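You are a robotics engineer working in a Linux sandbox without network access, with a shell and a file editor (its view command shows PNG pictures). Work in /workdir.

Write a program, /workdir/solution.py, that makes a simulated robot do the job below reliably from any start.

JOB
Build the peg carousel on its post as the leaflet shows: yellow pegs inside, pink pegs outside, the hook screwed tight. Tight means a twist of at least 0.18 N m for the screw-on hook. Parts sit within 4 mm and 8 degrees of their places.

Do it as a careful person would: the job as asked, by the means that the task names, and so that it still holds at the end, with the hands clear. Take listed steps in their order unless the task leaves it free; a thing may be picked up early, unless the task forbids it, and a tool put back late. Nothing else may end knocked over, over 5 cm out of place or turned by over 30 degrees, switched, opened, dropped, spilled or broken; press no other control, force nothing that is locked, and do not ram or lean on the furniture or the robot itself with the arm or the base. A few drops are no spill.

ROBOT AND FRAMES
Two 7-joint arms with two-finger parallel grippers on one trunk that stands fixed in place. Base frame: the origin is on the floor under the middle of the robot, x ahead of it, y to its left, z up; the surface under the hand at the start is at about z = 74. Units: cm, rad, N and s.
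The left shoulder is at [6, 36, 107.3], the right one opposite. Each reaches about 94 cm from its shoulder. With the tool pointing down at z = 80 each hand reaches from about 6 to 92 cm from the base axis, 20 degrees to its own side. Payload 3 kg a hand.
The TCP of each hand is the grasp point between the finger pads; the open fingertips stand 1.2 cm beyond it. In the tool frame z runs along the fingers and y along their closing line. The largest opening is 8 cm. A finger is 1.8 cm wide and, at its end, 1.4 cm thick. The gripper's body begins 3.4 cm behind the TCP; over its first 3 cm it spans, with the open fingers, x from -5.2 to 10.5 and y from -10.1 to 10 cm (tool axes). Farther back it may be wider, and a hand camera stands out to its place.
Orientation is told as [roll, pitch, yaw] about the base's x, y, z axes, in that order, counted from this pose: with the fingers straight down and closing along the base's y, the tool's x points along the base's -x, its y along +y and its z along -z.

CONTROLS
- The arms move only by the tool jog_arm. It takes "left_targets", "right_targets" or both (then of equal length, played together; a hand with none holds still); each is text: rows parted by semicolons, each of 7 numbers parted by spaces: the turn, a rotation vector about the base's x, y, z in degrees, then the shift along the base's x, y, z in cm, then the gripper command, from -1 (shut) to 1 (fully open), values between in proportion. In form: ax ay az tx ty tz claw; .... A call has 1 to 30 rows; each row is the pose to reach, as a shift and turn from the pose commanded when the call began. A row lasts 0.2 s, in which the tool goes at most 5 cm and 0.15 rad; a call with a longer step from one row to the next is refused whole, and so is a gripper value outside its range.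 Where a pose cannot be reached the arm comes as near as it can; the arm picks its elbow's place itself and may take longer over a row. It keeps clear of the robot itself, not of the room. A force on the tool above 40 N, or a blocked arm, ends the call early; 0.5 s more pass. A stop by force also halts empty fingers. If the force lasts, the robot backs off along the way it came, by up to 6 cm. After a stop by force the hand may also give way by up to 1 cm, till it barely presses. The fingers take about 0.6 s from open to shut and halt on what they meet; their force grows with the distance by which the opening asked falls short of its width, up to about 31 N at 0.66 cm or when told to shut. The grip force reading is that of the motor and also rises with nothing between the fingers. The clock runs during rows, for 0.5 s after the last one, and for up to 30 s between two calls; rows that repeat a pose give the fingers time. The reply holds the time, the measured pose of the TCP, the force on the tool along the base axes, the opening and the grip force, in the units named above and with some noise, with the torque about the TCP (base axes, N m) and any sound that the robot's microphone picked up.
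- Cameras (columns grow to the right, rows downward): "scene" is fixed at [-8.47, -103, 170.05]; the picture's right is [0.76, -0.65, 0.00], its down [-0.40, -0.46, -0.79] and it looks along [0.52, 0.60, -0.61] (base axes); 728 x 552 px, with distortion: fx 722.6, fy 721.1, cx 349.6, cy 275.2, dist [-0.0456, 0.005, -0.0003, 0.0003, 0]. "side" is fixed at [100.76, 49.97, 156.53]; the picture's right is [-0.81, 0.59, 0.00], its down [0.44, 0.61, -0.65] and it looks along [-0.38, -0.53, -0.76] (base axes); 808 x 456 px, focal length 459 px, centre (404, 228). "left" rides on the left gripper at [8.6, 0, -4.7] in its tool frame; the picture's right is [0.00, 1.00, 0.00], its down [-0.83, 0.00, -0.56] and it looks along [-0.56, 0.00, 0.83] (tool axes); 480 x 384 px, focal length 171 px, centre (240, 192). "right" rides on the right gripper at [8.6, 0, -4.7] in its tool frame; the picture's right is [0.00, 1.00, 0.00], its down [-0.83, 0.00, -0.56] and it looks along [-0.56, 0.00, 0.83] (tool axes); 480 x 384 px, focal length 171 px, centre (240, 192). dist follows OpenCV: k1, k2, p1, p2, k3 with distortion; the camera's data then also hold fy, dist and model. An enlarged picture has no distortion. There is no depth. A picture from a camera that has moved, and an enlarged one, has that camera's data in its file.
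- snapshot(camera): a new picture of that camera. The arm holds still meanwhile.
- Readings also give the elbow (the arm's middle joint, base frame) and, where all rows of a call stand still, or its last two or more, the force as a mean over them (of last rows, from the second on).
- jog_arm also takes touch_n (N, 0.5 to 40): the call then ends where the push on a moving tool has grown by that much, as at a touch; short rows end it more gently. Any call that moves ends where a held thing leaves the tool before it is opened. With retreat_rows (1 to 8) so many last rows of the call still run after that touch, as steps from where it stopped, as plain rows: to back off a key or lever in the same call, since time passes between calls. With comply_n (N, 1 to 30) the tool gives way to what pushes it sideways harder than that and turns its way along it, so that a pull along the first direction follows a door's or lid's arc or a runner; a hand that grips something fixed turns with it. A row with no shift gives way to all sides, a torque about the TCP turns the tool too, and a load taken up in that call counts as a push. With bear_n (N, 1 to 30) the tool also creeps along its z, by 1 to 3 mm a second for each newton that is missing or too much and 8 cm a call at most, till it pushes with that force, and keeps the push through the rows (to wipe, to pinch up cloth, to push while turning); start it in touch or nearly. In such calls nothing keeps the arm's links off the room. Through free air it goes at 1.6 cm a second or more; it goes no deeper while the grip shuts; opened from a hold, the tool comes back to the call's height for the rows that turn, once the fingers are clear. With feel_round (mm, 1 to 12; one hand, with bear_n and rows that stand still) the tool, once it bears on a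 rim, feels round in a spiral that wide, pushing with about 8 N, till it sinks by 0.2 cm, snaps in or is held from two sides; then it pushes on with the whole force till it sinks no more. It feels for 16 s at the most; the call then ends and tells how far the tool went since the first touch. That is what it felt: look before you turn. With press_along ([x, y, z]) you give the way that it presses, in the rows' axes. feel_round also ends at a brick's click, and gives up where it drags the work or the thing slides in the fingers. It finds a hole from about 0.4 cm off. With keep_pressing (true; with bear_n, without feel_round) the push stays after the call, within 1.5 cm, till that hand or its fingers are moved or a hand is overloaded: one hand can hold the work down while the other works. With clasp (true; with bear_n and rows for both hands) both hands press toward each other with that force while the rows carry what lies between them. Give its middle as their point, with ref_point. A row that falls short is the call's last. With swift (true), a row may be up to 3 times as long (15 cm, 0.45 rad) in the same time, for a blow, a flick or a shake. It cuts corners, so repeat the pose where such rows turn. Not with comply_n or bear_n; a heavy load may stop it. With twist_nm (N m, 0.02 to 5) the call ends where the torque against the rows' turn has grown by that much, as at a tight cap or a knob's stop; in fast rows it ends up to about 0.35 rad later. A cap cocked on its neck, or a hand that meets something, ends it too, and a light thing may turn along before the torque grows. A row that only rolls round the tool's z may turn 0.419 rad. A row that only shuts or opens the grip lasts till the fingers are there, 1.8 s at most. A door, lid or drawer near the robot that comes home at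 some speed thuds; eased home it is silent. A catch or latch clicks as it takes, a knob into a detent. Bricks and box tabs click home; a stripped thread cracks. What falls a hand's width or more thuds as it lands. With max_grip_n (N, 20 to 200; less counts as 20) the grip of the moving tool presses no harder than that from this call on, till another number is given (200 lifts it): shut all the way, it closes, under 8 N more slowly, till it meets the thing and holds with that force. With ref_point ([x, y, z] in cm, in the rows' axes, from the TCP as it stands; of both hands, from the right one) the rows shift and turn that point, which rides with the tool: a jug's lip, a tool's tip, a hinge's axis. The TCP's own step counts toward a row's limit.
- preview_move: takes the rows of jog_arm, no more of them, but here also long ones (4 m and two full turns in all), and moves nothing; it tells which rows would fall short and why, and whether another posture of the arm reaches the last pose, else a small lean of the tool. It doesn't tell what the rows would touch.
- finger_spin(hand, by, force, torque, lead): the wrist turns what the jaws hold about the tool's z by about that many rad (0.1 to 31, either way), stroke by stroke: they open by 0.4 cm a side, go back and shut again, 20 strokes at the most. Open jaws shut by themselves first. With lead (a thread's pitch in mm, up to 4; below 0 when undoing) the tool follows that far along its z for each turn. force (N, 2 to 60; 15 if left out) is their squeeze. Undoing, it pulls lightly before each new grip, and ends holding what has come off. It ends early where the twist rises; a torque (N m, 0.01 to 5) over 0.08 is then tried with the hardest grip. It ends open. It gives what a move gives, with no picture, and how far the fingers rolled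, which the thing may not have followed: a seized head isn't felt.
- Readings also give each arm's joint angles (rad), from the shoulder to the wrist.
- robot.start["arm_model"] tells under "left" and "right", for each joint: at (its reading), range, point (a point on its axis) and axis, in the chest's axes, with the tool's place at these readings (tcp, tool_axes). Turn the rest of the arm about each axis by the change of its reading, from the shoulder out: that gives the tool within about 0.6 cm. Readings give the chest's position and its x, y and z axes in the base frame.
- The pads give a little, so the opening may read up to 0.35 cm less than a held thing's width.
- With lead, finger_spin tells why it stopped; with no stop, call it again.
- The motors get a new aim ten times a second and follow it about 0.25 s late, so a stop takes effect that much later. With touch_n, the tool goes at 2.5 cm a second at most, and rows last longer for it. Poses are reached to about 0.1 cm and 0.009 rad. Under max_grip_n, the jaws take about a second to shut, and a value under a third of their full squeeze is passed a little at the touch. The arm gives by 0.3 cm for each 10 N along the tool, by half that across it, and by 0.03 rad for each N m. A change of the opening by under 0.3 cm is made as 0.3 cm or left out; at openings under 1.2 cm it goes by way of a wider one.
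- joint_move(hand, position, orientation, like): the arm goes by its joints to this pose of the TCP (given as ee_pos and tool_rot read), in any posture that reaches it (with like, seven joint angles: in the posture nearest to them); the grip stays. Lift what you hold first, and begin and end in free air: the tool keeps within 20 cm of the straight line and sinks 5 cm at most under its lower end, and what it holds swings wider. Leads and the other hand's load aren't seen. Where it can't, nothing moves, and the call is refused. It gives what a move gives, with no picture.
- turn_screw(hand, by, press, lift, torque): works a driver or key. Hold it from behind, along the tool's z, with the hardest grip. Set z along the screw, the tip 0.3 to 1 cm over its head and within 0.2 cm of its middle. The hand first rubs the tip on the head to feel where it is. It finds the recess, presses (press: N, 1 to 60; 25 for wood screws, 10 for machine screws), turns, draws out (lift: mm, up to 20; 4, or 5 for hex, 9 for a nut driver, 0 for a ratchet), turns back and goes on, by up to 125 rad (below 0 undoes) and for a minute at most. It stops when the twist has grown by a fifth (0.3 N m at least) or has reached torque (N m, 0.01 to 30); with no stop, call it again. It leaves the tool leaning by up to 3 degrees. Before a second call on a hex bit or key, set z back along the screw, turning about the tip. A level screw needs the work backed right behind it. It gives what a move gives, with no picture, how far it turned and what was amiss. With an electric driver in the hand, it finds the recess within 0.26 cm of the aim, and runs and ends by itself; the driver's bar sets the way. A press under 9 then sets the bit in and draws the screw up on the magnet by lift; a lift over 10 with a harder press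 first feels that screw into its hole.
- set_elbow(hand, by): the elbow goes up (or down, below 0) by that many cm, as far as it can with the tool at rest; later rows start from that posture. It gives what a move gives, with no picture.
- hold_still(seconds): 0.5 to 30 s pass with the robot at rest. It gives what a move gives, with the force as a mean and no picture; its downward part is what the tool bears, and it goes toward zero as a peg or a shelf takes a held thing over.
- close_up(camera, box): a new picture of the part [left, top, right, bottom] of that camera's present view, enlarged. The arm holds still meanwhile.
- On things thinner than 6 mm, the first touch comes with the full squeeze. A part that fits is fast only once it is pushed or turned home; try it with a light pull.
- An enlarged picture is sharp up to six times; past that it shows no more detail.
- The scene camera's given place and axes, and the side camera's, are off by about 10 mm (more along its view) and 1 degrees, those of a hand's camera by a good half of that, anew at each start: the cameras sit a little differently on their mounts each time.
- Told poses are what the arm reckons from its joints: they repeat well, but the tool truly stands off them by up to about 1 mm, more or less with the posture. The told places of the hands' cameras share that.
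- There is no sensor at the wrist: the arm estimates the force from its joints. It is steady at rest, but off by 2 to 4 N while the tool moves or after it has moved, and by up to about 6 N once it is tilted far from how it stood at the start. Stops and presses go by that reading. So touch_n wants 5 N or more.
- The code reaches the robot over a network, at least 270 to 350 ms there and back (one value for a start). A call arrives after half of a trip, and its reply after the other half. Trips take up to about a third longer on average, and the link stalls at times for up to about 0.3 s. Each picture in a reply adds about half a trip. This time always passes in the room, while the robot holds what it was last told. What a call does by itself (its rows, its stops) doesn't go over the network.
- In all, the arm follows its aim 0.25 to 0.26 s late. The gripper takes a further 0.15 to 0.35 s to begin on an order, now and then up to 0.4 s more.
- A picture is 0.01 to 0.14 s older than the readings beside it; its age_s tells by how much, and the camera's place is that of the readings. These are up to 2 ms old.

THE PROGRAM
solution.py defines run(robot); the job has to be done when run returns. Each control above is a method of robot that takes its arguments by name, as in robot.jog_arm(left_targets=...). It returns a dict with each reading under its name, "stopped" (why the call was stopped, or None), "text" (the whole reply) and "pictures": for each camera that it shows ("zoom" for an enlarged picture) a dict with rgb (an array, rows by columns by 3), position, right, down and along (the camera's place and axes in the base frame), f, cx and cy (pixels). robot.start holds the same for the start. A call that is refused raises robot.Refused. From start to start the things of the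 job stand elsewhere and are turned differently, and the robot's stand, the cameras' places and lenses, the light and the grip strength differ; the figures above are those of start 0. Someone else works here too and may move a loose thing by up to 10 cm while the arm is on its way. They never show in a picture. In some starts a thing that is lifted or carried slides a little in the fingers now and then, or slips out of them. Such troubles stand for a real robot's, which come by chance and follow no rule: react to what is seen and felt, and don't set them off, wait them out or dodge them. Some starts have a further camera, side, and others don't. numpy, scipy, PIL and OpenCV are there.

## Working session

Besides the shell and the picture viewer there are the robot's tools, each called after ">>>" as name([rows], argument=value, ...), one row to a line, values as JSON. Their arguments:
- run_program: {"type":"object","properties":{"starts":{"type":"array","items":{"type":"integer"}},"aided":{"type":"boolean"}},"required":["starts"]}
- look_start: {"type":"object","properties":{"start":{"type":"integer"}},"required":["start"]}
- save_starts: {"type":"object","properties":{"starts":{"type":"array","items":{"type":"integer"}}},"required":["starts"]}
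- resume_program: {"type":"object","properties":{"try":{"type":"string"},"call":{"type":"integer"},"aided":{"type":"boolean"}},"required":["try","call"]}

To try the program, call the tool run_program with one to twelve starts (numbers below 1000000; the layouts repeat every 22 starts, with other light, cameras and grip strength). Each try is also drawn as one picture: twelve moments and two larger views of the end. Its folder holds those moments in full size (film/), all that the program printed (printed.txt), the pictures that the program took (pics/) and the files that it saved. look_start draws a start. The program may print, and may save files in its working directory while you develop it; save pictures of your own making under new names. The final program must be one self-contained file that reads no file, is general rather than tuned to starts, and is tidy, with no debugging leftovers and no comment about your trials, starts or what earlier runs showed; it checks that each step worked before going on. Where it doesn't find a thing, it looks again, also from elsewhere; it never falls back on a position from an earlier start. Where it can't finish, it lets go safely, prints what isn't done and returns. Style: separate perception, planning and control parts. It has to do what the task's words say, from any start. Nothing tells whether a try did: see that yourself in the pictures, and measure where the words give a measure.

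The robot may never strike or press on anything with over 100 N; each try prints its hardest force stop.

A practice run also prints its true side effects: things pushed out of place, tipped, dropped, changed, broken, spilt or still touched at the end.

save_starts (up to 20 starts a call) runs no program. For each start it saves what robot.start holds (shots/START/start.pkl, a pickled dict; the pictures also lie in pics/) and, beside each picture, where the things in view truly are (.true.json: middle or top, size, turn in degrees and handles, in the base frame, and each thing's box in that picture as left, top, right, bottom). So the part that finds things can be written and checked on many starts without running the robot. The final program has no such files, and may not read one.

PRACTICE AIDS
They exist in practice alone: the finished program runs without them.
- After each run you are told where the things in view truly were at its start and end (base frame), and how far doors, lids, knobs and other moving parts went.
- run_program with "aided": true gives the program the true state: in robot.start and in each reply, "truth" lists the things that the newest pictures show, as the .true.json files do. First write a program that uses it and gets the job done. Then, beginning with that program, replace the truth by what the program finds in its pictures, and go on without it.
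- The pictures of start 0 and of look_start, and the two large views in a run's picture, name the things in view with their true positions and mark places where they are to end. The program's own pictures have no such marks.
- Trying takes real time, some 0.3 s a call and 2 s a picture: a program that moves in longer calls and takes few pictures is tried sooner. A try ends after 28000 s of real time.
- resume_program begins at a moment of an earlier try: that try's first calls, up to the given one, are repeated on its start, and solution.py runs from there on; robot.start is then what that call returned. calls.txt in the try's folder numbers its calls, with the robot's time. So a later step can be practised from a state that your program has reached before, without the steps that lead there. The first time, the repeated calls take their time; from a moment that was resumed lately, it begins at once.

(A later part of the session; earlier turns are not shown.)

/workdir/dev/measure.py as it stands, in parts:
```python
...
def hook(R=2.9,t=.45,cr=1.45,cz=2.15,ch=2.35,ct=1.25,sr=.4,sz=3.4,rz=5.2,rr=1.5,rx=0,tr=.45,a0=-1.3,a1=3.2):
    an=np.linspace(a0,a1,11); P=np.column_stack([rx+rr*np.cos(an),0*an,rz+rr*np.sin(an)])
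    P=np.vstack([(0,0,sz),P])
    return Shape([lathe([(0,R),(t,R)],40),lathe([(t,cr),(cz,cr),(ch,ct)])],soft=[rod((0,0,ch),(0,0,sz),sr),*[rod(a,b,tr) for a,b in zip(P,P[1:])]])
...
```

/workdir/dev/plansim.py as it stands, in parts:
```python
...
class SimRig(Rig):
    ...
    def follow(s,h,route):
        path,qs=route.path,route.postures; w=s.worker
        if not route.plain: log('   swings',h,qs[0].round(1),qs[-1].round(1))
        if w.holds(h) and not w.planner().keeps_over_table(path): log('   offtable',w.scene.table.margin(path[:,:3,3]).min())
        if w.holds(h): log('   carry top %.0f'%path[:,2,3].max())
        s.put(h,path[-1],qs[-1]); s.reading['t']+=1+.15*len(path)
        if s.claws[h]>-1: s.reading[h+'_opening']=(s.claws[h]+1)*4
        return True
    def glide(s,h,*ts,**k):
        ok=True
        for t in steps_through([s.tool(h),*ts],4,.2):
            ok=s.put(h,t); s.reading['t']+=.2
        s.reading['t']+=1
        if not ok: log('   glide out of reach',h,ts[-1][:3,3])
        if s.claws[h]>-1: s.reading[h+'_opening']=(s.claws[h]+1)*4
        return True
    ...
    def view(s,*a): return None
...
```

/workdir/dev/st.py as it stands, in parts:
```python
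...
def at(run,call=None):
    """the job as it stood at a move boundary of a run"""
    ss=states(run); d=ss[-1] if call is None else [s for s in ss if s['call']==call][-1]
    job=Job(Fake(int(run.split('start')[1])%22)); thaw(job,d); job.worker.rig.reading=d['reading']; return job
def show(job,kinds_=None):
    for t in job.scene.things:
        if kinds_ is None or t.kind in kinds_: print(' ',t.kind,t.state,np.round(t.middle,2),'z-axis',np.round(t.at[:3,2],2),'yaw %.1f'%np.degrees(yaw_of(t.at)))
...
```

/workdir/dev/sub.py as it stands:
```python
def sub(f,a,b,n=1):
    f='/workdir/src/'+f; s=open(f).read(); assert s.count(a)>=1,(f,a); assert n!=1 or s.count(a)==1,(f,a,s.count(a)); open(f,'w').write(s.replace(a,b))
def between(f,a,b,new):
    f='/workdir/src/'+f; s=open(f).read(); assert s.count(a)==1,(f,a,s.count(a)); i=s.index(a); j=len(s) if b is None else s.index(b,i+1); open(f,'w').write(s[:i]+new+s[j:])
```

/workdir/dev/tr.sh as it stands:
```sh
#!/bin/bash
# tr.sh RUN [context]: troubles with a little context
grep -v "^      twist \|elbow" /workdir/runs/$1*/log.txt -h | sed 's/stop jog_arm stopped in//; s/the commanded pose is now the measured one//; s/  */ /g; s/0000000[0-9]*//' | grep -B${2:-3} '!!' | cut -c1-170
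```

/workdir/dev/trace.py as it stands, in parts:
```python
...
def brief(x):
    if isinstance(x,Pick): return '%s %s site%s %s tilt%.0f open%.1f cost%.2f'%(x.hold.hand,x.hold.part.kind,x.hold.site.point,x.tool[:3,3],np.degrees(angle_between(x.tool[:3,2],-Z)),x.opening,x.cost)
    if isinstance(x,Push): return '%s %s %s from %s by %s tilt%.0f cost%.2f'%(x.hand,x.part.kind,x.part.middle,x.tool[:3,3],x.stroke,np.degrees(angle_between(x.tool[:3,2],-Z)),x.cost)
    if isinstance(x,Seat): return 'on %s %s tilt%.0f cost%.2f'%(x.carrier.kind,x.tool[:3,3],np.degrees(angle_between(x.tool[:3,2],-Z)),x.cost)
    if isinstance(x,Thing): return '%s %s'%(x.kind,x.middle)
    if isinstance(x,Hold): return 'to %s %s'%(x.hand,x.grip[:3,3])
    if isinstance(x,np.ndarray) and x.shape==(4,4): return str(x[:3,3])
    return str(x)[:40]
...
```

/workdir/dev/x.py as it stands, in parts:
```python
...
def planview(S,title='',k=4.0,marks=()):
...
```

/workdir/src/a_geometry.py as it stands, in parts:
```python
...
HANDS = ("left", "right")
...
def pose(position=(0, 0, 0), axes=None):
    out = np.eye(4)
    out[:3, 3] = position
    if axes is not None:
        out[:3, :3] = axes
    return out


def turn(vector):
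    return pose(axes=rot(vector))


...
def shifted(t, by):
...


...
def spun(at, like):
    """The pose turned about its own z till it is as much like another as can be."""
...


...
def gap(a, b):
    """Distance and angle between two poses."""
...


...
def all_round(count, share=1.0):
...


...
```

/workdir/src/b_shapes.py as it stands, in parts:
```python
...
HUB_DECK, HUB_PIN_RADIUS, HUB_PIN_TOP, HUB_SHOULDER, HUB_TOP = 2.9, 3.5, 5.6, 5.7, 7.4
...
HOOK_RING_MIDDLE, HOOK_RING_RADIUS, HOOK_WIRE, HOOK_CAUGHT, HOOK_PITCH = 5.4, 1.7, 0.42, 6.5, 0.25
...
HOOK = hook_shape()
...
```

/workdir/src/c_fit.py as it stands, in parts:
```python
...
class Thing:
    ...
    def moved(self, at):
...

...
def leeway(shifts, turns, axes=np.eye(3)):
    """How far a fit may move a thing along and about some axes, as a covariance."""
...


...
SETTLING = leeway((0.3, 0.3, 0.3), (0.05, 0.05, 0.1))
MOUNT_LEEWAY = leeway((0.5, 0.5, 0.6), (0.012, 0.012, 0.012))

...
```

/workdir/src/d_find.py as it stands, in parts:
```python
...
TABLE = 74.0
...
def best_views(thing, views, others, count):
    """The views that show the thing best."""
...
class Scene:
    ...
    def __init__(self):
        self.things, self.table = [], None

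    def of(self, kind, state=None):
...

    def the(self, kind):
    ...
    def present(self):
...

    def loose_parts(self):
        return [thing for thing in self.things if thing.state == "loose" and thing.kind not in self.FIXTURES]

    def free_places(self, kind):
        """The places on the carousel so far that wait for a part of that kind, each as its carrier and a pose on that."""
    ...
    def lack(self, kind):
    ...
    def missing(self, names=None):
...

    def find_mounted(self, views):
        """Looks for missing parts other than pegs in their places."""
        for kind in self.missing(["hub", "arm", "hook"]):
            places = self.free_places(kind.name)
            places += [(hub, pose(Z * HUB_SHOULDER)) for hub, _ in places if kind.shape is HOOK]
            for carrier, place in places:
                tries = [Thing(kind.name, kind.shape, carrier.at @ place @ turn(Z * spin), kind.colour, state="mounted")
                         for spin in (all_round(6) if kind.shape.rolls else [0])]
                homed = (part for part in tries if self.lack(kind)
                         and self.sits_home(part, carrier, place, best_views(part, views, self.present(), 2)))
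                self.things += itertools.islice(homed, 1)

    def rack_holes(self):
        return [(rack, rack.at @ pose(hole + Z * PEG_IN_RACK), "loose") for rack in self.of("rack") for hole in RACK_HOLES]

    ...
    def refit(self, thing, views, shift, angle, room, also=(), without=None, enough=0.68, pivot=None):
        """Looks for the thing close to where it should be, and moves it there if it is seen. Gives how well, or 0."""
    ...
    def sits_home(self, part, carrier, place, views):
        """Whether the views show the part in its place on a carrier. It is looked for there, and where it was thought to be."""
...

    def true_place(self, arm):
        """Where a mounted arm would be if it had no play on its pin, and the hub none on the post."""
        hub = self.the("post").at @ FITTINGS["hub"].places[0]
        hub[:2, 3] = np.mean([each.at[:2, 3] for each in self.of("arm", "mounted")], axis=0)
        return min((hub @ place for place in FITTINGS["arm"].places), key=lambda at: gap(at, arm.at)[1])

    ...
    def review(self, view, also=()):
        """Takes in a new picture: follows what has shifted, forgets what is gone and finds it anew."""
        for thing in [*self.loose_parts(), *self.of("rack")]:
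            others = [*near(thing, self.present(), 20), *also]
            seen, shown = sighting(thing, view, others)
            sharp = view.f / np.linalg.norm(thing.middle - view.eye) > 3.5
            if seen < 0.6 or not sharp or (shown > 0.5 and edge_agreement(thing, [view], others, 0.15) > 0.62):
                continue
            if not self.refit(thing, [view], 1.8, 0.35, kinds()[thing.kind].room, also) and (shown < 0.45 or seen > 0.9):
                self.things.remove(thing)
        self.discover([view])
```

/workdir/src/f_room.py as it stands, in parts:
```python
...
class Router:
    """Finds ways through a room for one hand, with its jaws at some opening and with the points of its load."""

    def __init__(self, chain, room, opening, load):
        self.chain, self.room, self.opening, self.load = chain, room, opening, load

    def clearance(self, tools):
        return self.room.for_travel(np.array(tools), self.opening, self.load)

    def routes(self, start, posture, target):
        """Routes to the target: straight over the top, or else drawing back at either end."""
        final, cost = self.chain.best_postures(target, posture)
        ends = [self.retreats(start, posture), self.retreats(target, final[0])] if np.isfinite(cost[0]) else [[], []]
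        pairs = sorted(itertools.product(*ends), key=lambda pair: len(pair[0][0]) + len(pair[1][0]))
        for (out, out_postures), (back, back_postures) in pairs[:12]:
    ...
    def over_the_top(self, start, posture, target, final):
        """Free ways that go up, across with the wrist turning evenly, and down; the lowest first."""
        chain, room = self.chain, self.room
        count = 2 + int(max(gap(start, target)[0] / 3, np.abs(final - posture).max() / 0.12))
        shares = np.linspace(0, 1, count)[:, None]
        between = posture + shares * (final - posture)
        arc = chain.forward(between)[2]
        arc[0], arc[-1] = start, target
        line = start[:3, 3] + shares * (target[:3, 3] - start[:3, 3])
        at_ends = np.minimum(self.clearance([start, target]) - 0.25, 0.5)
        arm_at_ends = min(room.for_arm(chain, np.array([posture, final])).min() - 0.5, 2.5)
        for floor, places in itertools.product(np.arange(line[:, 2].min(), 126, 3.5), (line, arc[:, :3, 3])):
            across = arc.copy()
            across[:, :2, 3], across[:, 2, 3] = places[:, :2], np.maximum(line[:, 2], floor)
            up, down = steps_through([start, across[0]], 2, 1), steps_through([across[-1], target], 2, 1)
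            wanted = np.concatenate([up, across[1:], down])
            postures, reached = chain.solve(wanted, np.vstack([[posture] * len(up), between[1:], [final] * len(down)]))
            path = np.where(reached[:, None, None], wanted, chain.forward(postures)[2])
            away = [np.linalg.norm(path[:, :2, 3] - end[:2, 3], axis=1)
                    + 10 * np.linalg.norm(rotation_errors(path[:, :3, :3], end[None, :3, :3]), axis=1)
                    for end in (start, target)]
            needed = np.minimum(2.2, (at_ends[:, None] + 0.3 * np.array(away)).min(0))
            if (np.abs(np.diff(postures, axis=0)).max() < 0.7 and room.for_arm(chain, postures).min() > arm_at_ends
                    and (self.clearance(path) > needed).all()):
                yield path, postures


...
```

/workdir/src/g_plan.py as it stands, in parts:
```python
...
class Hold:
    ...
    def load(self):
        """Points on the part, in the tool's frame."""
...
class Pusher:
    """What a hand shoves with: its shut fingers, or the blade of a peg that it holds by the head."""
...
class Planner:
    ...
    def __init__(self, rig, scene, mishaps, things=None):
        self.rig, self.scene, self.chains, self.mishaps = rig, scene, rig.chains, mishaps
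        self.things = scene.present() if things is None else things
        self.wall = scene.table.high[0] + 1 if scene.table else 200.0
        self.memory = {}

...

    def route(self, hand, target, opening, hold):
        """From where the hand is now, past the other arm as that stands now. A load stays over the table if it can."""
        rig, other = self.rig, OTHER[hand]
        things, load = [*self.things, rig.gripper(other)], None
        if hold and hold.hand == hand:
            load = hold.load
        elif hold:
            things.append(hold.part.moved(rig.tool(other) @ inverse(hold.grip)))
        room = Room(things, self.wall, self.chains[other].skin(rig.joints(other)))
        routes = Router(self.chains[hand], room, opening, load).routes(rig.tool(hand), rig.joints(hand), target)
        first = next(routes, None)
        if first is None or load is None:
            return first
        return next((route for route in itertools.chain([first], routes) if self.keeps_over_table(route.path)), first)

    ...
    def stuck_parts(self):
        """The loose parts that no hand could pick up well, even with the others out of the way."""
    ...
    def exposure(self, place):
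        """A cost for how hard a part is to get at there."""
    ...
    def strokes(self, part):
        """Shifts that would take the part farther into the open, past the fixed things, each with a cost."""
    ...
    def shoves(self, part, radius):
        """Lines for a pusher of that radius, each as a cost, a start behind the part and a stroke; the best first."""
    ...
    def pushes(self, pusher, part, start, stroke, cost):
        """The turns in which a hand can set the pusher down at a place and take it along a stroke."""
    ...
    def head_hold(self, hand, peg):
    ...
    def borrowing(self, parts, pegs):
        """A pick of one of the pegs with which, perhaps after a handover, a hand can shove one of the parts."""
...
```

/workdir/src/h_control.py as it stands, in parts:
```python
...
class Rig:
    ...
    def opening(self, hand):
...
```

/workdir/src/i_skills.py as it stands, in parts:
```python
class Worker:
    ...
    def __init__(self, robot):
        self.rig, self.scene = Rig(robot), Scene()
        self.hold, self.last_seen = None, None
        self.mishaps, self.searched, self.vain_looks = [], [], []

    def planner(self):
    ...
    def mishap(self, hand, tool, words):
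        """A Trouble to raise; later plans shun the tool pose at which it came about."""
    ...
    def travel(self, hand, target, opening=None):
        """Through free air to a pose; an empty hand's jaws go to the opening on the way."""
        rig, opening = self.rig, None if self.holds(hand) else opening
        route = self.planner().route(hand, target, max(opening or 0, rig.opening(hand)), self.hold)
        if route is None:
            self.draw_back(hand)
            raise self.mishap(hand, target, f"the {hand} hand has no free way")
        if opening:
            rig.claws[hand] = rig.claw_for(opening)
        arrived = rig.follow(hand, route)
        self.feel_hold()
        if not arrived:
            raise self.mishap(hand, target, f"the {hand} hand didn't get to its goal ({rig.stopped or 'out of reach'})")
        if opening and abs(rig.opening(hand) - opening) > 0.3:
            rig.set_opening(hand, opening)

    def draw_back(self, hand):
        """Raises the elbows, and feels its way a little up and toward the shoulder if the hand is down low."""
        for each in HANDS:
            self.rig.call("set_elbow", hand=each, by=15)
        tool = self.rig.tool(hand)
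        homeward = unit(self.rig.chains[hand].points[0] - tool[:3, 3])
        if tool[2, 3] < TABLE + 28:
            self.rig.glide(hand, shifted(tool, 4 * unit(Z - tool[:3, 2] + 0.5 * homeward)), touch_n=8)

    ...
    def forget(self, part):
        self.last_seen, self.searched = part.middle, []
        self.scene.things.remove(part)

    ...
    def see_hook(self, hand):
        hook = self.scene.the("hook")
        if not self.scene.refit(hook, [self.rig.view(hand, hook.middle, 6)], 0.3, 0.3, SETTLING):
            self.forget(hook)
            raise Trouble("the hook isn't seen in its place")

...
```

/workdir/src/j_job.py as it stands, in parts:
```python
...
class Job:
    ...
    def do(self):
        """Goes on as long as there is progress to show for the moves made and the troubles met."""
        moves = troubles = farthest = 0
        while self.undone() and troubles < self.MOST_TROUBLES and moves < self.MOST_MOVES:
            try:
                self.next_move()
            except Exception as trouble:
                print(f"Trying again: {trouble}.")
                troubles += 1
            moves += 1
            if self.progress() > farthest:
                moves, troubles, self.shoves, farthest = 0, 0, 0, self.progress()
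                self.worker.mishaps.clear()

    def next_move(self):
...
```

View /tmp/m.png

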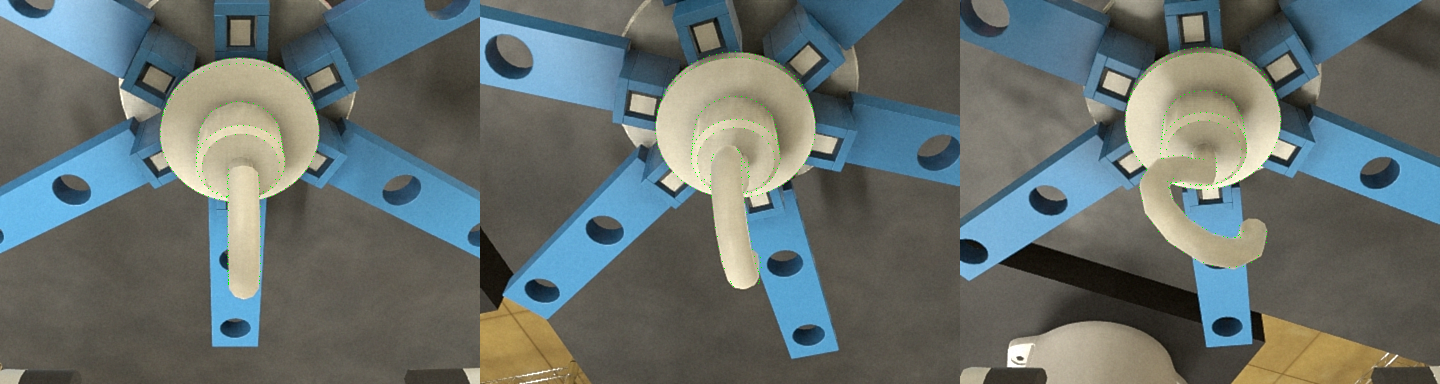

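```bash
cd /workdir; cat > /tmp/e3.py <<'EOF'
exec(open('/workdir/dev/sub.py').read())
sub('c_fit.py','''MOUNT_LEEWAY =''','''SCREWING = leeway((0.15, 0.15, 0.2), (0.02, 0.02, 0.1))
MOUNT_LEEWAY =''')
between('d_find.py','    def find_mounted(self, views):','    def rack_holes(','''    def find_mounted(self, views):
        """Looks for missing parts other than pegs in their places."""
        for kind in self.missing(["hub", "arm", "hook"]):
            for carrier, place in self.free_places(kind.name):
                part = Thing(kind.name, kind.shape, carrier.at @ place, kind.colour, state="mounted")
                best = best_views(part, views, self.present(), 2) if self.lack(kind) else []
                if best and (self.see_on_stud(part, best) if kind.shape is HOOK
                             else self.sits_home(part, carrier, place, best)):
                    self.things.append(part)

''')
sub('d_find.py','''    def true_place(self, arm):''','''    def see_on_stud(self, hook, views):
        """Settles how a mounted hook is turned and how far down it is. Tells whether it is seen on the hub's stud."""
        tries = [hook.moved(spun(self.the("hub").at @ pose(Z * height), hook.at) @ turn(Z * spin))
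                 for height in (HUB_SHOULDER, HOOK_CAUGHT - 0.2) for spin in all_round(12)]
        agreements = [self.refit(trial, views, 0.2, 0.05, SCREWING, without=hook) for trial in tries]
        if max(agreements):
            hook.at = tries[np.argmax(agreements)].at
        return max(agreements) > 0

    def true_place(self, arm):''')
sub('i_skills.py','''        if not self.scene.refit(hook, [self.rig.view(hand, hook.middle, 6)], 0.3, 0.3, SETTLING):''',
'''        if not (self.scene.see_on_stud(hook, [self.rig.view(hand, hook.middle, 6)])):''')
sub('i_skills.py','if not (self.scene.see_on_stud(hook, [self.rig.view(hand, hook.middle, 6)])):','if not self.scene.see_on_stud(hook, [self.rig.view(hand, hook.middle, 6)]):')
sub('d_find.py','''        self.things, self.table = [], None
''','''        self.things, self.lost, self.table = [], [], None
''')
sub('d_find.py','''    def loose_parts(self):''','''    def forget(self, thing):
        self.things.remove(thing)
        self.lost += [thing.moved(thing.at)] * (thing.state != "held")

    def obstacles(self):
        """What is present, and the things that were lost sight of, where they may still be."""
        self.lost = [thing for thing in self.lost if self.missing([thing.kind])]
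        return self.present() + self.lost

    def loose_parts(self):''')
sub('d_find.py','''(shown < 0.45 or seen > 0.9):
                self.things.remove(thing)''','''(shown < 0.45 or seen > 0.9):
                self.forget(thing)''')
sub('i_skills.py','''        self.scene.things.remove(part)''','''        self.scene.forget(part)''')
sub('g_plan.py','self.things = scene.present() if things is None else things','self.things = scene.obstacles() if things is None else things')
sub('g_plan.py','''    def route(self, hand, target, opening, hold):''','''    def route(self, hand, target, opening, hold, height):''')
sub('g_plan.py','''Router(self.chains[hand], room, opening, load)''','''Router(self.chains[hand], room, opening, load, height)''')
sub('f_room.py','''    """Finds ways through a room for one hand, with its jaws at some opening and with the points of its load."""

    def __init__(self, chain, room, opening, load):
        self.chain, self.room, self.opening, self.load = chain, room, opening, load
''','''    """Finds ways through a room for one hand, with its jaws at some opening and with the points of its load.
    They go across above a given height if they can."""

    def __init__(self, chain, room, opening, load, height):
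        self.chain, self.room, self.opening, self.load, self.height = chain, room, opening, load, height
''')
sub('f_room.py','''        for floor, places in itertools.product(np.arange(line[:, 2].min(), 126, 3.5), (line, arc[:, :3, 3])):''',
'''        floors = sorted(np.arange(line[:, 2].min(), 126, 3.5), key=lambda floor: max(self.height - floor, 0))
        for floor, places in itertools.product(floors, (line, arc[:, :3, 3])):''')
sub('i_skills.py','''        self.hold, self.last_seen = None, None
''','''        self.hold, self.last_seen, self.safe_height = None, None, TABLE
''')
sub('i_skills.py','''max(opening or 0, rig.opening(hand)), self.hold)''','''max(opening or 0, rig.opening(hand)), self.hold, self.safe_height)''')
sub('i_skills.py','''        if not arrived:
            raise self.mishap(hand, target, f"the {hand} hand didn't get to its goal ({rig.stopped or 'out of reach'})")
''','''        if not arrived:
            if bumped:
                self.back_off(hand, route)
            raise self.mishap(hand, target, f"the {hand} hand {'met something' if bumped else 'fell short'} on its way")
''')
sub('i_skills.py','''        arrived = rig.follow(hand, route)
''','''        arrived, bumped = rig.follow(hand, route), bool(rig.stopped)
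''')
sub('i_skills.py','''    def draw_back(self, hand):''','''    def back_off(self, hand, route):
        """After a bump: goes back a little along the route and then up, and travels higher from now on."""
        rig = self.rig
        tool = rig.tool(hand)
        behind = route.path[:1 + np.argmin([np.dot(gap(at, tool), (1, 10)) for at in route.path])]
        rig.glide(hand, *behind[::-1][:4], touch_n=15)
        rig.glide(hand, shifted(rig.tool(hand), Z * 4), touch_n=10)
        self.safe_height = max(self.safe_height, tool[2, 3]) + 8

    def draw_back(self, hand):''')
sub('j_job.py','''                self.worker.mishaps.clear()
''','''                self.worker.mishaps, self.worker.safe_height = [], TABLE
''')
EOF
python3 /tmp/e3.py; grep -n "\.route(" src/*.py dev/*.py; sed -n 1,80p src/a_geometry.py; grep -n "mishaps" dev/*.py | head
```

```text
src/i_skills.py:27:        route = self.planner().route(hand, target, max(opening or 0, rig.opening(hand)), self.hold, self.safe_height)
import itertools
from dataclasses import dataclass, field
from functools import cached_property, lru_cache

import cv2
import numpy as np
from scipy.linalg import block_diag
from scipy.optimize import least_squares
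from scipy.spatial import cKDTree
from scipy.spatial.transform import Rotation

# ======================================================================================================================
# Geometry: poses are 4 x 4 matrices in the base frame; lengths are in cm and angles in rad.
# ======================================================================================================================

X, Y, Z = np.eye(3)
FINGERS_DOWN = np.diag([-1.0, 1.0, -1.0])
HANDS = ("left", "right")
OTHER = {"left": "right", "right": "left"}


def unit(v):
    v = np.asarray(v, float)
    return v / (np.linalg.norm(v, axis=-1, keepdims=True) + 1e-12)


def rot(vector):
    return Rotation.from_rotvec(vector).as_matrix()


def rotvec(matrix):
    return Rotation.from_matrix(matrix).as_rotvec()


def pose(position=(0, 0, 0), axes=None):
    out = np.eye(4)
    out[:3, 3] = position
    if axes is not None:
        out[:3, :3] = axes
    return out


def turn(vector):
    return pose(axes=rot(vector))


def inverse(t):
    return pose(-t[:3, 3] @ t[:3, :3], t[:3, :3].T)


def apply(t, points):
    return np.asarray(points, float) @ t[:3, :3].T + t[:3, 3]


def shifted(t, by):
    return pose(t[:3, 3] + by, t[:3, :3])


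def frame(z, x_hint):
    """Axes with the given z, and with x as near to the hint as can be."""
    z = unit(z)
    y = unit(np.cross(z, x_hint))
    return np.column_stack([np.cross(y, z), y, z])


def spun(at, like):
    """The pose turned about its own z till it is as much like another as can be."""
    return pose(at[:3, 3], frame(at[:3, 2], like[:3, 0]))


def heading(angle):
    return np.array([np.cos(angle), np.sin(angle), 0.0])


def yaw_of(t):
    return np.arctan2(t[1, 0], t[0, 0])


def downward(position, yaw=0.0, pitch=0.0):
    """A tool pose with the fingers down; a pitch above 0 lifts the camera's side."""
```

```bash
cd /workdir; dev/tr.sh 036_start57 7 | cut -c1-220 | head -120
```

```text
#224 t457 r394 hand_over to right [0. 0. 0.05] [ 61.25 -24.42 83.65]
 #230 see_in_hand pink peg agree 0.97 moved [ 0.11 0.1 -0.09] tilt 0.5 turn 2.3
 shut 2.10 force 20.7 [ 0.4 0.6 -1. ]
 #238 see_in_hand pink peg agree 0.95 moved [0. 0.07 0.09] tilt 0.7 turn 3.0
#238 t484 r416 push right yellow peg [61.21 5.17 75.13] from [64.68 6.17 81.06] by [-8.73 -0.02 0. ] tilt13 cost1.48
#238 t484 r416 look_again yellow peg [61.21 5.17 75.13] ['right']
 #243 row 24 (right hand): the held thing left the tool; ([58.8, 3.1, 90.1], [-0.0, 0.0, 2.0])
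 !! the pink peg isn't in the right hand
 !! the pink peg isn't in the right hand
--
 #447 refit arm agree 0.12 moved [-0.58 -0.17 0.01] tilt 0.0 turn 1.8
 #453 refit arm agree 0.04 moved [ 0.02 -0.04 0.01] tilt 0.1 turn 0.1
 #453 refit arm agree 0.06 moved [-0.34 -0.46 -0.16] tilt 1.8 turn 3.3
#453 t876 r705 press_home arm [55.33 -4.52 85.13] [60.04 -1.89 85.36]
 shut 0.00 force 16.5 [ 0.2 -0.6 0.7]
 #461 refit arm agree 0.06 moved [-0.09 0.7 0.03] tilt 2.2 turn 6.8
 #461 refit arm agree 0.08 moved [-0.19 -0.83 -0.09] tilt 1.4 turn 5.8
 !! the arm isn't seen in its place
--
#1009 t2072 r1769 hand_over to right [0. 0. 0.05] [ 61.53 -29.13 87.58]
 #1016 see_in_hand yellow peg agree 0.93 moved [ 0.01 -0.03 0.07] tilt 0.4 turn 1.3
 shut 2.10 force 21.0 [-0.9 -1.5 2.5]
 #1024 see_in_hand yellow peg agree 0.88 moved [-0.07 0.27 -0.08] tilt 0.7 turn 4.4
#1024 t2105 r1797 mount on arm [70.68 4.26 88.21] tilt1 cost0.04
 #1029 row 4 (right hand): the held thing left the tool; ([64.1, -30.5, 98.6], [2.0, -0.0, 1.0])
 sound thud
 !! the yellow peg isn't in the right hand
--
 #1308 refit arm agree 0.94 moved [-0.1 0.05 -0.01] tilt 0.0 turn 0.4
 #1310 see_in_hand pink peg agree 0.92 moved [ 0.03 -0.07 -0.06] tilt 0.2 turn 2.7
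 #1310 refit arm agree 0.95 moved [ 0.01 -0.02 -0.01] tilt 0.0 turn 0.0
 #1316 refit arm agree 0.94 moved [ 0.03 0.05 -0. ] tilt 0.1 turn 0.1
 #1316 refit pink peg agree 0.96 moved [0.02 0.02 0.28] tilt 0.3 turn 3.1
#1316 t2681 r2290 pick left pink peg site(0, 0, -3.1) [81.46 40.08 75.65] tilt15 open3.4 cost0.79
 #1322 identify pink peg True agree 1.00 at [80.55 38.79 74.87] axis [0.57 0.81 0.1 ] moved [-0.55 -1.12 0.01]
 !! the pink peg can't be gripped as planned
#1322 t2698 r2304 pick left pink peg site(0, 0, -0.6) [82.19 41.1 75.76] tilt0 open4.0 cost0.91
 #1326 identify pink peg True agree 0.88 at [80.54 38.88 74.87] axis [0.57 0.81 0.12] moved [-0.02 0.1 0.07]
 shut 2.10 force 21.2 [-0.5 0.4 0.2]
 #1331 see_in_hand pink peg agree 0.91 moved [-0.01 -0.01 -0.16] tilt 0.3 turn 2.4
#1331 t2722 r2329 hand_over to right [ 0. 0.6 -4.23] [ 61.41 -23.08 100.33]
 #1333 row 19 (left hand): the held thing left the tool; ([78.6, 10.8, 103.8], [0.0, 0.0, 0.0])
 sound thud
 !! the pink peg isn't in the left hand
```

```bash
cd /workdir; grep -n "^#\|!!" runs/036_start57/log.txt | awk -F'[#: ]' '{print}' | sed -n '20,62p' | cut -c1-170; echo ...; grep -n "^#13[3-9]\|^#14" runs/036_start57/log.txt | cut -c1-170 | head -14; cat > /tmp/t1.py <<'EOF'
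exec(open('/workdir/dev/st.py').read())
job=at('036_start57'); show(job,['pink peg','leaflet','post','rack']); print(job.scene.table.low,job.scene.table.high)
cv2.imwrite('/tmp/m.png',planview(job.scene,'57',6))
EOF
python3 /tmp/t1.py
```

```text
79:#212 t427 r366 look_again yellow peg [61.2   5.16 75.14]
81:#216 t436 r384 pick left pink peg site(0, 0, -3.1) [61.31 47.23 75.54] tilt15 open3.4 cost0.37
85:#224 t457 r394 hand_over to right [0.   0.   0.05] [ 61.25 -24.42  83.65]
89:#238 t484 r416 push right yellow peg [61.21  5.17 75.13] from [64.68  6.17 81.06] by [-8.73 -0.02  0.  ] tilt13 cost1.48
90:#238 t484 r416 look_again yellow peg [61.21  5.17 75.13] ['right']
92:   !! the pink peg isn't in the right hand
93:   !! the pink peg isn't in the right hand
94:#245 t507 r430 search
97:#249 t511 r435 pick left pink peg site(0, 0, -0.6) [62.41 10.26 75.78] tilt0 open4.0 cost0.13
103:#261 t540 r453 put_down left pink peg site(0, 0, -0.6) [60.12 45.18 75.72] tilt16 open3.6 cost0.33
106:#270 t556 r464 pick left yellow peg site(0, 0, -3.45) [62.16  6.39 75.6 ] tilt15 open8.0 cost1.65
110:#278 t571 r473 put_down left yellow peg site(0, 0, -3.45) [49.25 57.39 75.73] tilt2 open8.0 cost0.04
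114:#288 t590 r489 pick left hub site(0, 0, 6.6) [50.76 28.8  81.22] tilt0 open3.4 cost0.02
118:#296 t608 r503 mount on post [62.94  0.13 89.9 ] tilt0 cost0.03
124:#307 t623 r515 pick right arm site(4, 0, 0.6) [ 63.12 -23.06  75.35] tilt0 open4.5 cost0.07
128:#317 t646 r527 mount on hub [62.89  7.46 86.8 ] tilt0 cost0.08
135:#329 t662 r544 pick left arm site(4, 0, 0.6) [ 47.55 -18.43  75.35] tilt0 open4.5 cost0.06
140:#346 t694 r562 mount on hub [63.05 -7.5  86.79] tilt0 cost0.08
147:#358 t708 r576 pick right arm site(4, 0, 0.6) [ 75.62 -26.48  75.35] tilt0 open4.5 cost0.05
152:#370 t734 r589 mount on hub [56.41  3.71 86.78] tilt1 cost0.11
159:#382 t750 r605 pick right arm site(4, 0, 0.6) [ 73.5  -35.93  75.35] tilt0 open4.5 cost0.08
163:#391 t768 r614 mount on hub [69.31  3.78 86.88] tilt0 cost0.10
170:#403 t784 r630 pick right arm site(4, 0, 0.6) [ 57.41 -52.97  75.35] tilt0 open4.5 cost0.03
175:#411 t798 r637 mount on hub [69.56 -3.49 86.82] tilt0 cost0.17
182:#423 t815 r652 pick right arm site(9.5, 0, 0.6) [ 62.1  -30.64  75.35] tilt0 open4.5 cost0.67
186:#431 t828 r660 mount on hub [51.96 -6.79 86.84] tilt0 cost0.23
196:#453 t876 r705 press_home arm [55.33 -4.52 85.13] [60.04 -1.89 85.36]
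201:   !! the arm isn't seen in its place
202:#461 t888 r711 search
205:#468 t906 r722 look_again arm [59.54 -5.32 75.34]
207:#472 t911 r733 pick left pink peg site(0, 0, -3.1) [61.41 47.21 75.66] tilt15 open3.4 cost0.37
212:#483 t943 r746 hand_over to right [0.   0.   0.05] [ 61.59 -29.25  87.65]
216:#498 t971 r768 push right arm [59.53 -5.33 75.32] from [58.   -7.47 80.19] by [-9.7  -9.74  0.  ] tilt34 cost2.76
217:#498 t971 r768 look_again arm [59.53 -5.33 75.32] ['right']
221:#523 t1035 r827 search
222:#526 t1042 r834 look_again pink peg [ 58.75 -10.32  74.84]
224:#530 t1048 r848 pick left pink peg site(0, 0, -4.3) [68.3  52.97 75.35] tilt0 open2.9 cost0.37
229:#541 t1079 r864 hand_over to right [0.   0.   0.05] [ 61.71 -29.48  88.38]
233:#556 t1108 r892 push right arm [59.49 -5.29 75.36] from [48.6   0.25 78.18] by [ 13.98 -13.93   0.  ] tilt57 cost2.89
234:#556 t1108 r892 look_again arm [59.49 -5.29 75.36] ['right']
239:#571 t1144 r920 search
240:#574 t1150 r930 push right pink peg [ 58.76 -10.35  74.95] from [52.9  -9.57 80.07] by [ 13.98 -13.93   0.  ] tilt34 cost2.00
241:#574 t1150 r930 look_again pink peg [ 58.76 -10.35  74.95] ['right']
...
48:#138 t292 r274 pick left yellow peg site(0, 0, -2.75) [64.74 14.95 75.71] tilt15 open3.4 cost0.19
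52:#146 t305 r281 put_down left yellow peg site(0, 0, -2.75) [49.05 44.34 75.81] tilt16 open3.0 cost0.20
525:#1331 t2722 r2329 hand_over to right [ 0.    0.6  -4.23] [ 61.41 -23.08 100.33]
529:#1335 t2742 r2341 search
530:#1338 t2747 r2351 pick left pink peg site(0, 0, -3.45) [75.4  39.6  75.68] tilt30 open8.0 cost1.29
534:#1347 t2770 r2367 put_down left pink peg site(0, 0, -3.45) [68.83 47.92 75.55] tilt1 open8.0 cost0.03
538:#1357 t2791 r2387 pick left pink peg site(0, 0, -2.75) [69.56 47.87 75.55] tilt0 open3.4 cost0.41
542:#1365 t2806 r2396 hand_over to right [0.   0.   0.22] [60.2  21.39 92.86]
547:#1387 t2846 r2430 mount on arm [50.49  6.84 88.05] tilt16 cost0.31
555:#1401 t2873 r2463 look_again pink peg [70.98 10.33 74.84]
558:#1408 t2892 r2512 search
559:#1411 t2925 r2531 look_again pink peg [70.97 10.28 74.83]
562:#1416 t2933 r2579 search
563:#1419 t2966 r2597 look_again pink peg [71.04 10.3  74.83]
  rack loose [68.49 30.02 77.26] z-axis [-0.  0.  1.] yaw -179.9
  post loose [62.98  0.   79.39] z-axis [-0.  0.  1.] yaw -179.6
  leaflet loose [96.47 -4.41 87.19] z-axis [0. 0. 1.] yaw -7.2
  pink peg mounted [75.62 -6.57 84.52] z-axis [ 0.   -0.01  1.  ] yaw -173.0
  pink peg mounted [51.03 -7.58 84.51] z-axis [-0. -0.  1.] yaw 163.5
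  pink peg mounted [ 63.65 -14.14  84.53] z-axis [ 0. -0.  1.] yaw 143.4
  pink peg mounted [50.47  6.63 84.5 ] z-axis [-0.  0.  1.] yaw -20.2
  pink peg mounted [62.56 14.24 84.52] z-axis [-0.  0.  1.] yaw -26.1
[ 40. -69.] [111.  69.]
```

View /workdir/runs/036_start57/film.png

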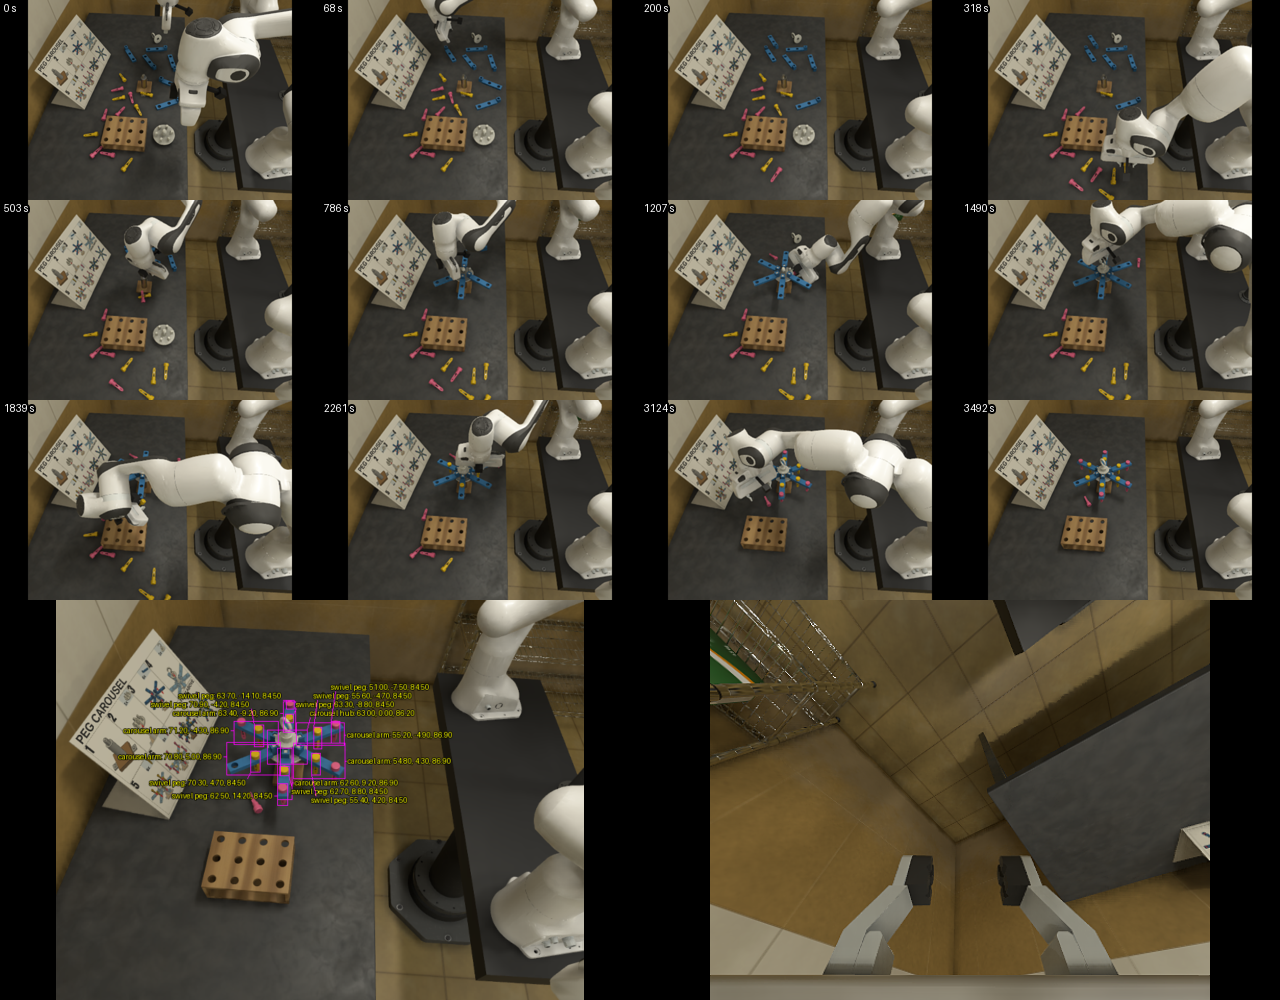

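```bash
cd /workdir; cat > /tmp/t1.py <<'EOF'
exec(open('/workdir/dev/st.py').read())
job=at('036_start57',1419); S=job.scene; p=job.worker.planner(); peg=S.of('pink peg','loose')[0]; print(peg.middle,peg.at[:3,2])
t=time.time(); print('stuck',len(p.stuck_parts()),time.time()-t)
st=sorted(p.strokes(peg),key=lambda s:s[0]); print(len(st),[(round(c,2),s[:2].round(1).tolist()) for c,s in st[:12]],p.exposure(peg.middle))
sh=p.shoves(peg,0.6); print(len(sh))
for hand in HANDS:
    pu=Pusher(hand,p.head_hold(hand,S.of('pink peg','mounted')[0])); t=time.time()
    n=[(round(c,1),a[:2].round(1).tolist(),b[:2].round(1).tolist(),len(r),round(min(x.cost for x in r),1)) for c,a,b in sh for r in [p.pushes(pu,peg,a,b,c)] if r]
    print(hand,n[:8],len(n),time.time()-t)
t=time.time(); k=p.borrowing([peg],S.of('pink peg','mounted')); print(k and brief(k),time.time()-t)
cv2.imwrite('/tmp/m.png',planview(S,'57',6))
EOF
python3 /tmp/t1.py
```

```text
[71.04 10.3  74.83] [-0.52  0.85  0.12]
stuck 1 1.3611080646514893
24 [(np.float64(1.61), [1.5, 3.7]), (np.float64(1.65), [2.8, 2.8]), (np.float64(1.67), [7.4, 3.1]), (np.float64(1.67), [-0.0, 4.0]), (np.float64(1.86), [-1.5, 3.7]), (np.float64(1.87), [5.6, 5.7]), (np.float64(1.98), [3.7, 1.5]), (np.float64(2.0), [3.0, 7.4]), (np.float64(2.04), [-3.1, 7.4]), (np.float64(2.05), [-0.0, 8.0]), (np.float64(2.06), [-2.8, 2.8]), (np.float64(2.08), [-5.7, 5.6])] 2.3194223125367928
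48
left [] 0 10.742552995681763
right [] 0 5.460688829421997
None 22.305391311645508
```

View /tmp/m.png

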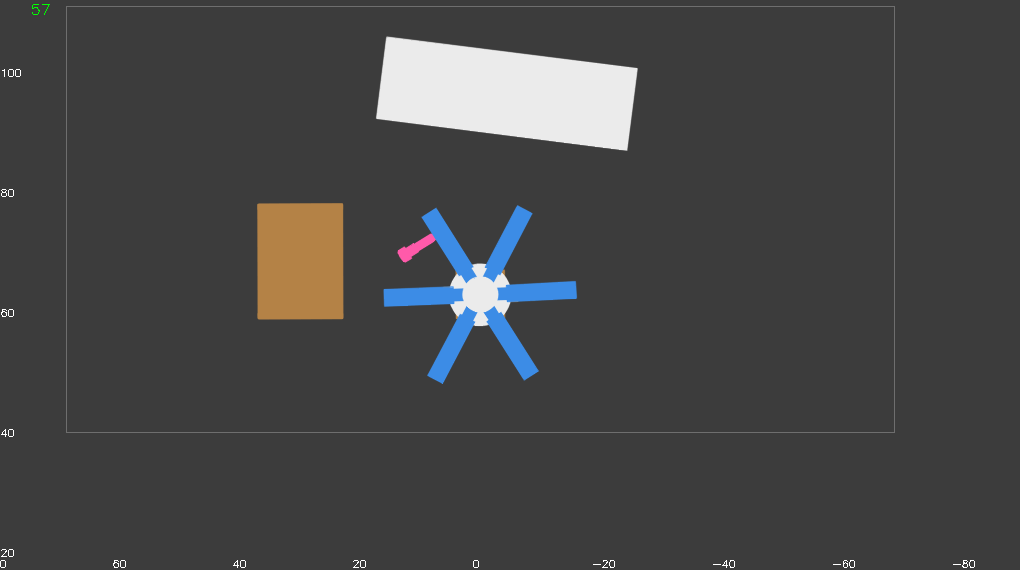

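```bash
cd /workdir; for d in runs/03[2-6]_*; do awk -v d=${d#runs/} '/^#/{last=$0} /left the tool/{match($0,/row [0-9]+/); r=substr($0,RSTART,RLENGTH); match($0,/\(\[[^]]*\]/); split(last,a," "); print d, a[1], a[4], a[5], a[6], r, substr($0,RSTART+1,RLENGTH-1)}' $d/log.txt; done | cut -c1-150; echo; for d in runs/03[2-6]_*; do echo -n "${d#runs/}:$(grep -c "isn't in the .* hand" $d/printed.txt)/$(grep -c '^#.* pick ' $d/log.txt)/$(grep -m1 -o 'force [0-9.]*' $d/log.txt | cut -c7-) "; done
```

```text
032_start23 #74 pick right hook row 3 [61.8, -24.4, 82.9]
032_start23 #169 pick right hook row 3 [71.1, -24.5, 87.9]
032_start23 #327 search   row 4 [75.8, -16.7, 88.2]
032_start23 #351 pick right arm row 2 [83.6, -12.5, 84.0]
032_start30 #80 put_down right arm row 4 [60.6, -11.0, 86.0]
032_start30 #550 pick right arm row 3 [62.5, -67.6, 82.4]
032_start30 #1376 mount on arm row 5 [60.8, 2.7, 98.0]
032_start64 #312 push right yellow row 5 [22.1, -53.7, 109.2]
032_start64 #601 pick right arm row 3 [52.9, -21.0, 82.3]
032_start64 #849 pick right hook row 2 [64.2, -26.6, 83.5]
032_start64 #1493 hand_over to right row 7 [43.3, -12.6, 92.6]
034_start27 #222 put_down left pink row 12 [48.9, 16.7, 86.4]
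034_start27 #406 search   row 10 [59.7, 9.3, 90.7]
034_start36 #75 pick right arm row 2 [59.9, -31.6, 82.4]
034_start36 #750 hand_over to right row 6 [61.0, 31.2, 83.8]
034_start37 #354 mount on hub row 7 [61.8, -55.5, 96.5]
035_start38 #311 pick right arm row 2 [58.9, -55.6, 82.3]
035_start39 #243 pick right arm row 2 [41.5, -27.2, 82.5]
035_start40 #279 mount on post row 8 [63.0, -9.8, 94.3]
036_start47 #85 put_down right pink row 10 [50.0, -15.6, 90.0]
036_start57 #238 look_again yellow peg row 24 [58.8, 3.1, 90.1]
036_start57 #1024 mount on arm row 4 [64.1, -30.5, 98.6]
036_start57 #1331 hand_over to right row 19 [78.6, 10.8, 103.8]
036_start59 #444 pick left hook row 3 [33.5, 17.5, 83.3]

032_start23:4/19/28.0 032_start30:3/30/29.3 032_start34:0/32/37.0 032_start46:0/38/21.6 032_start48:0/33/38.2 032_start54:0/37/45.1 032_start64:4/44/33.6 033_start0:0// 034_start27:2/35/24.0 034_start28:0/33/29.0 034_start29:0/34/36.5 034_start33:0/33/30.8 034_start35:0/25/44.3 034_start36:2/35/33.2 034_start37:1/24/22.1 035_start38:1/34/33.1 035_start39:1/33/43.1 035_start40:1/34/22.2 035_start41:0/33/31.9 035_start43:0/33/41.2 035_start45:0/37/33.6 035_start49:0/41/37.1 036_start44:0/33/37.6 036_start47:1/34/21.8 036_start52:0/36/41.9 036_start57:3/39/20.7 036_start59:1/19/24.5 036_start71:0/34/26.0 036_start86:0/34/27.0 awk: fatal: cannot open file `runs/033_start0/log.txt' for reading: No such file or directory
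grep: runs/033_start0/log.txt: No such file or directory
grep: runs/033_start0/log.txt: No such file or directory
```

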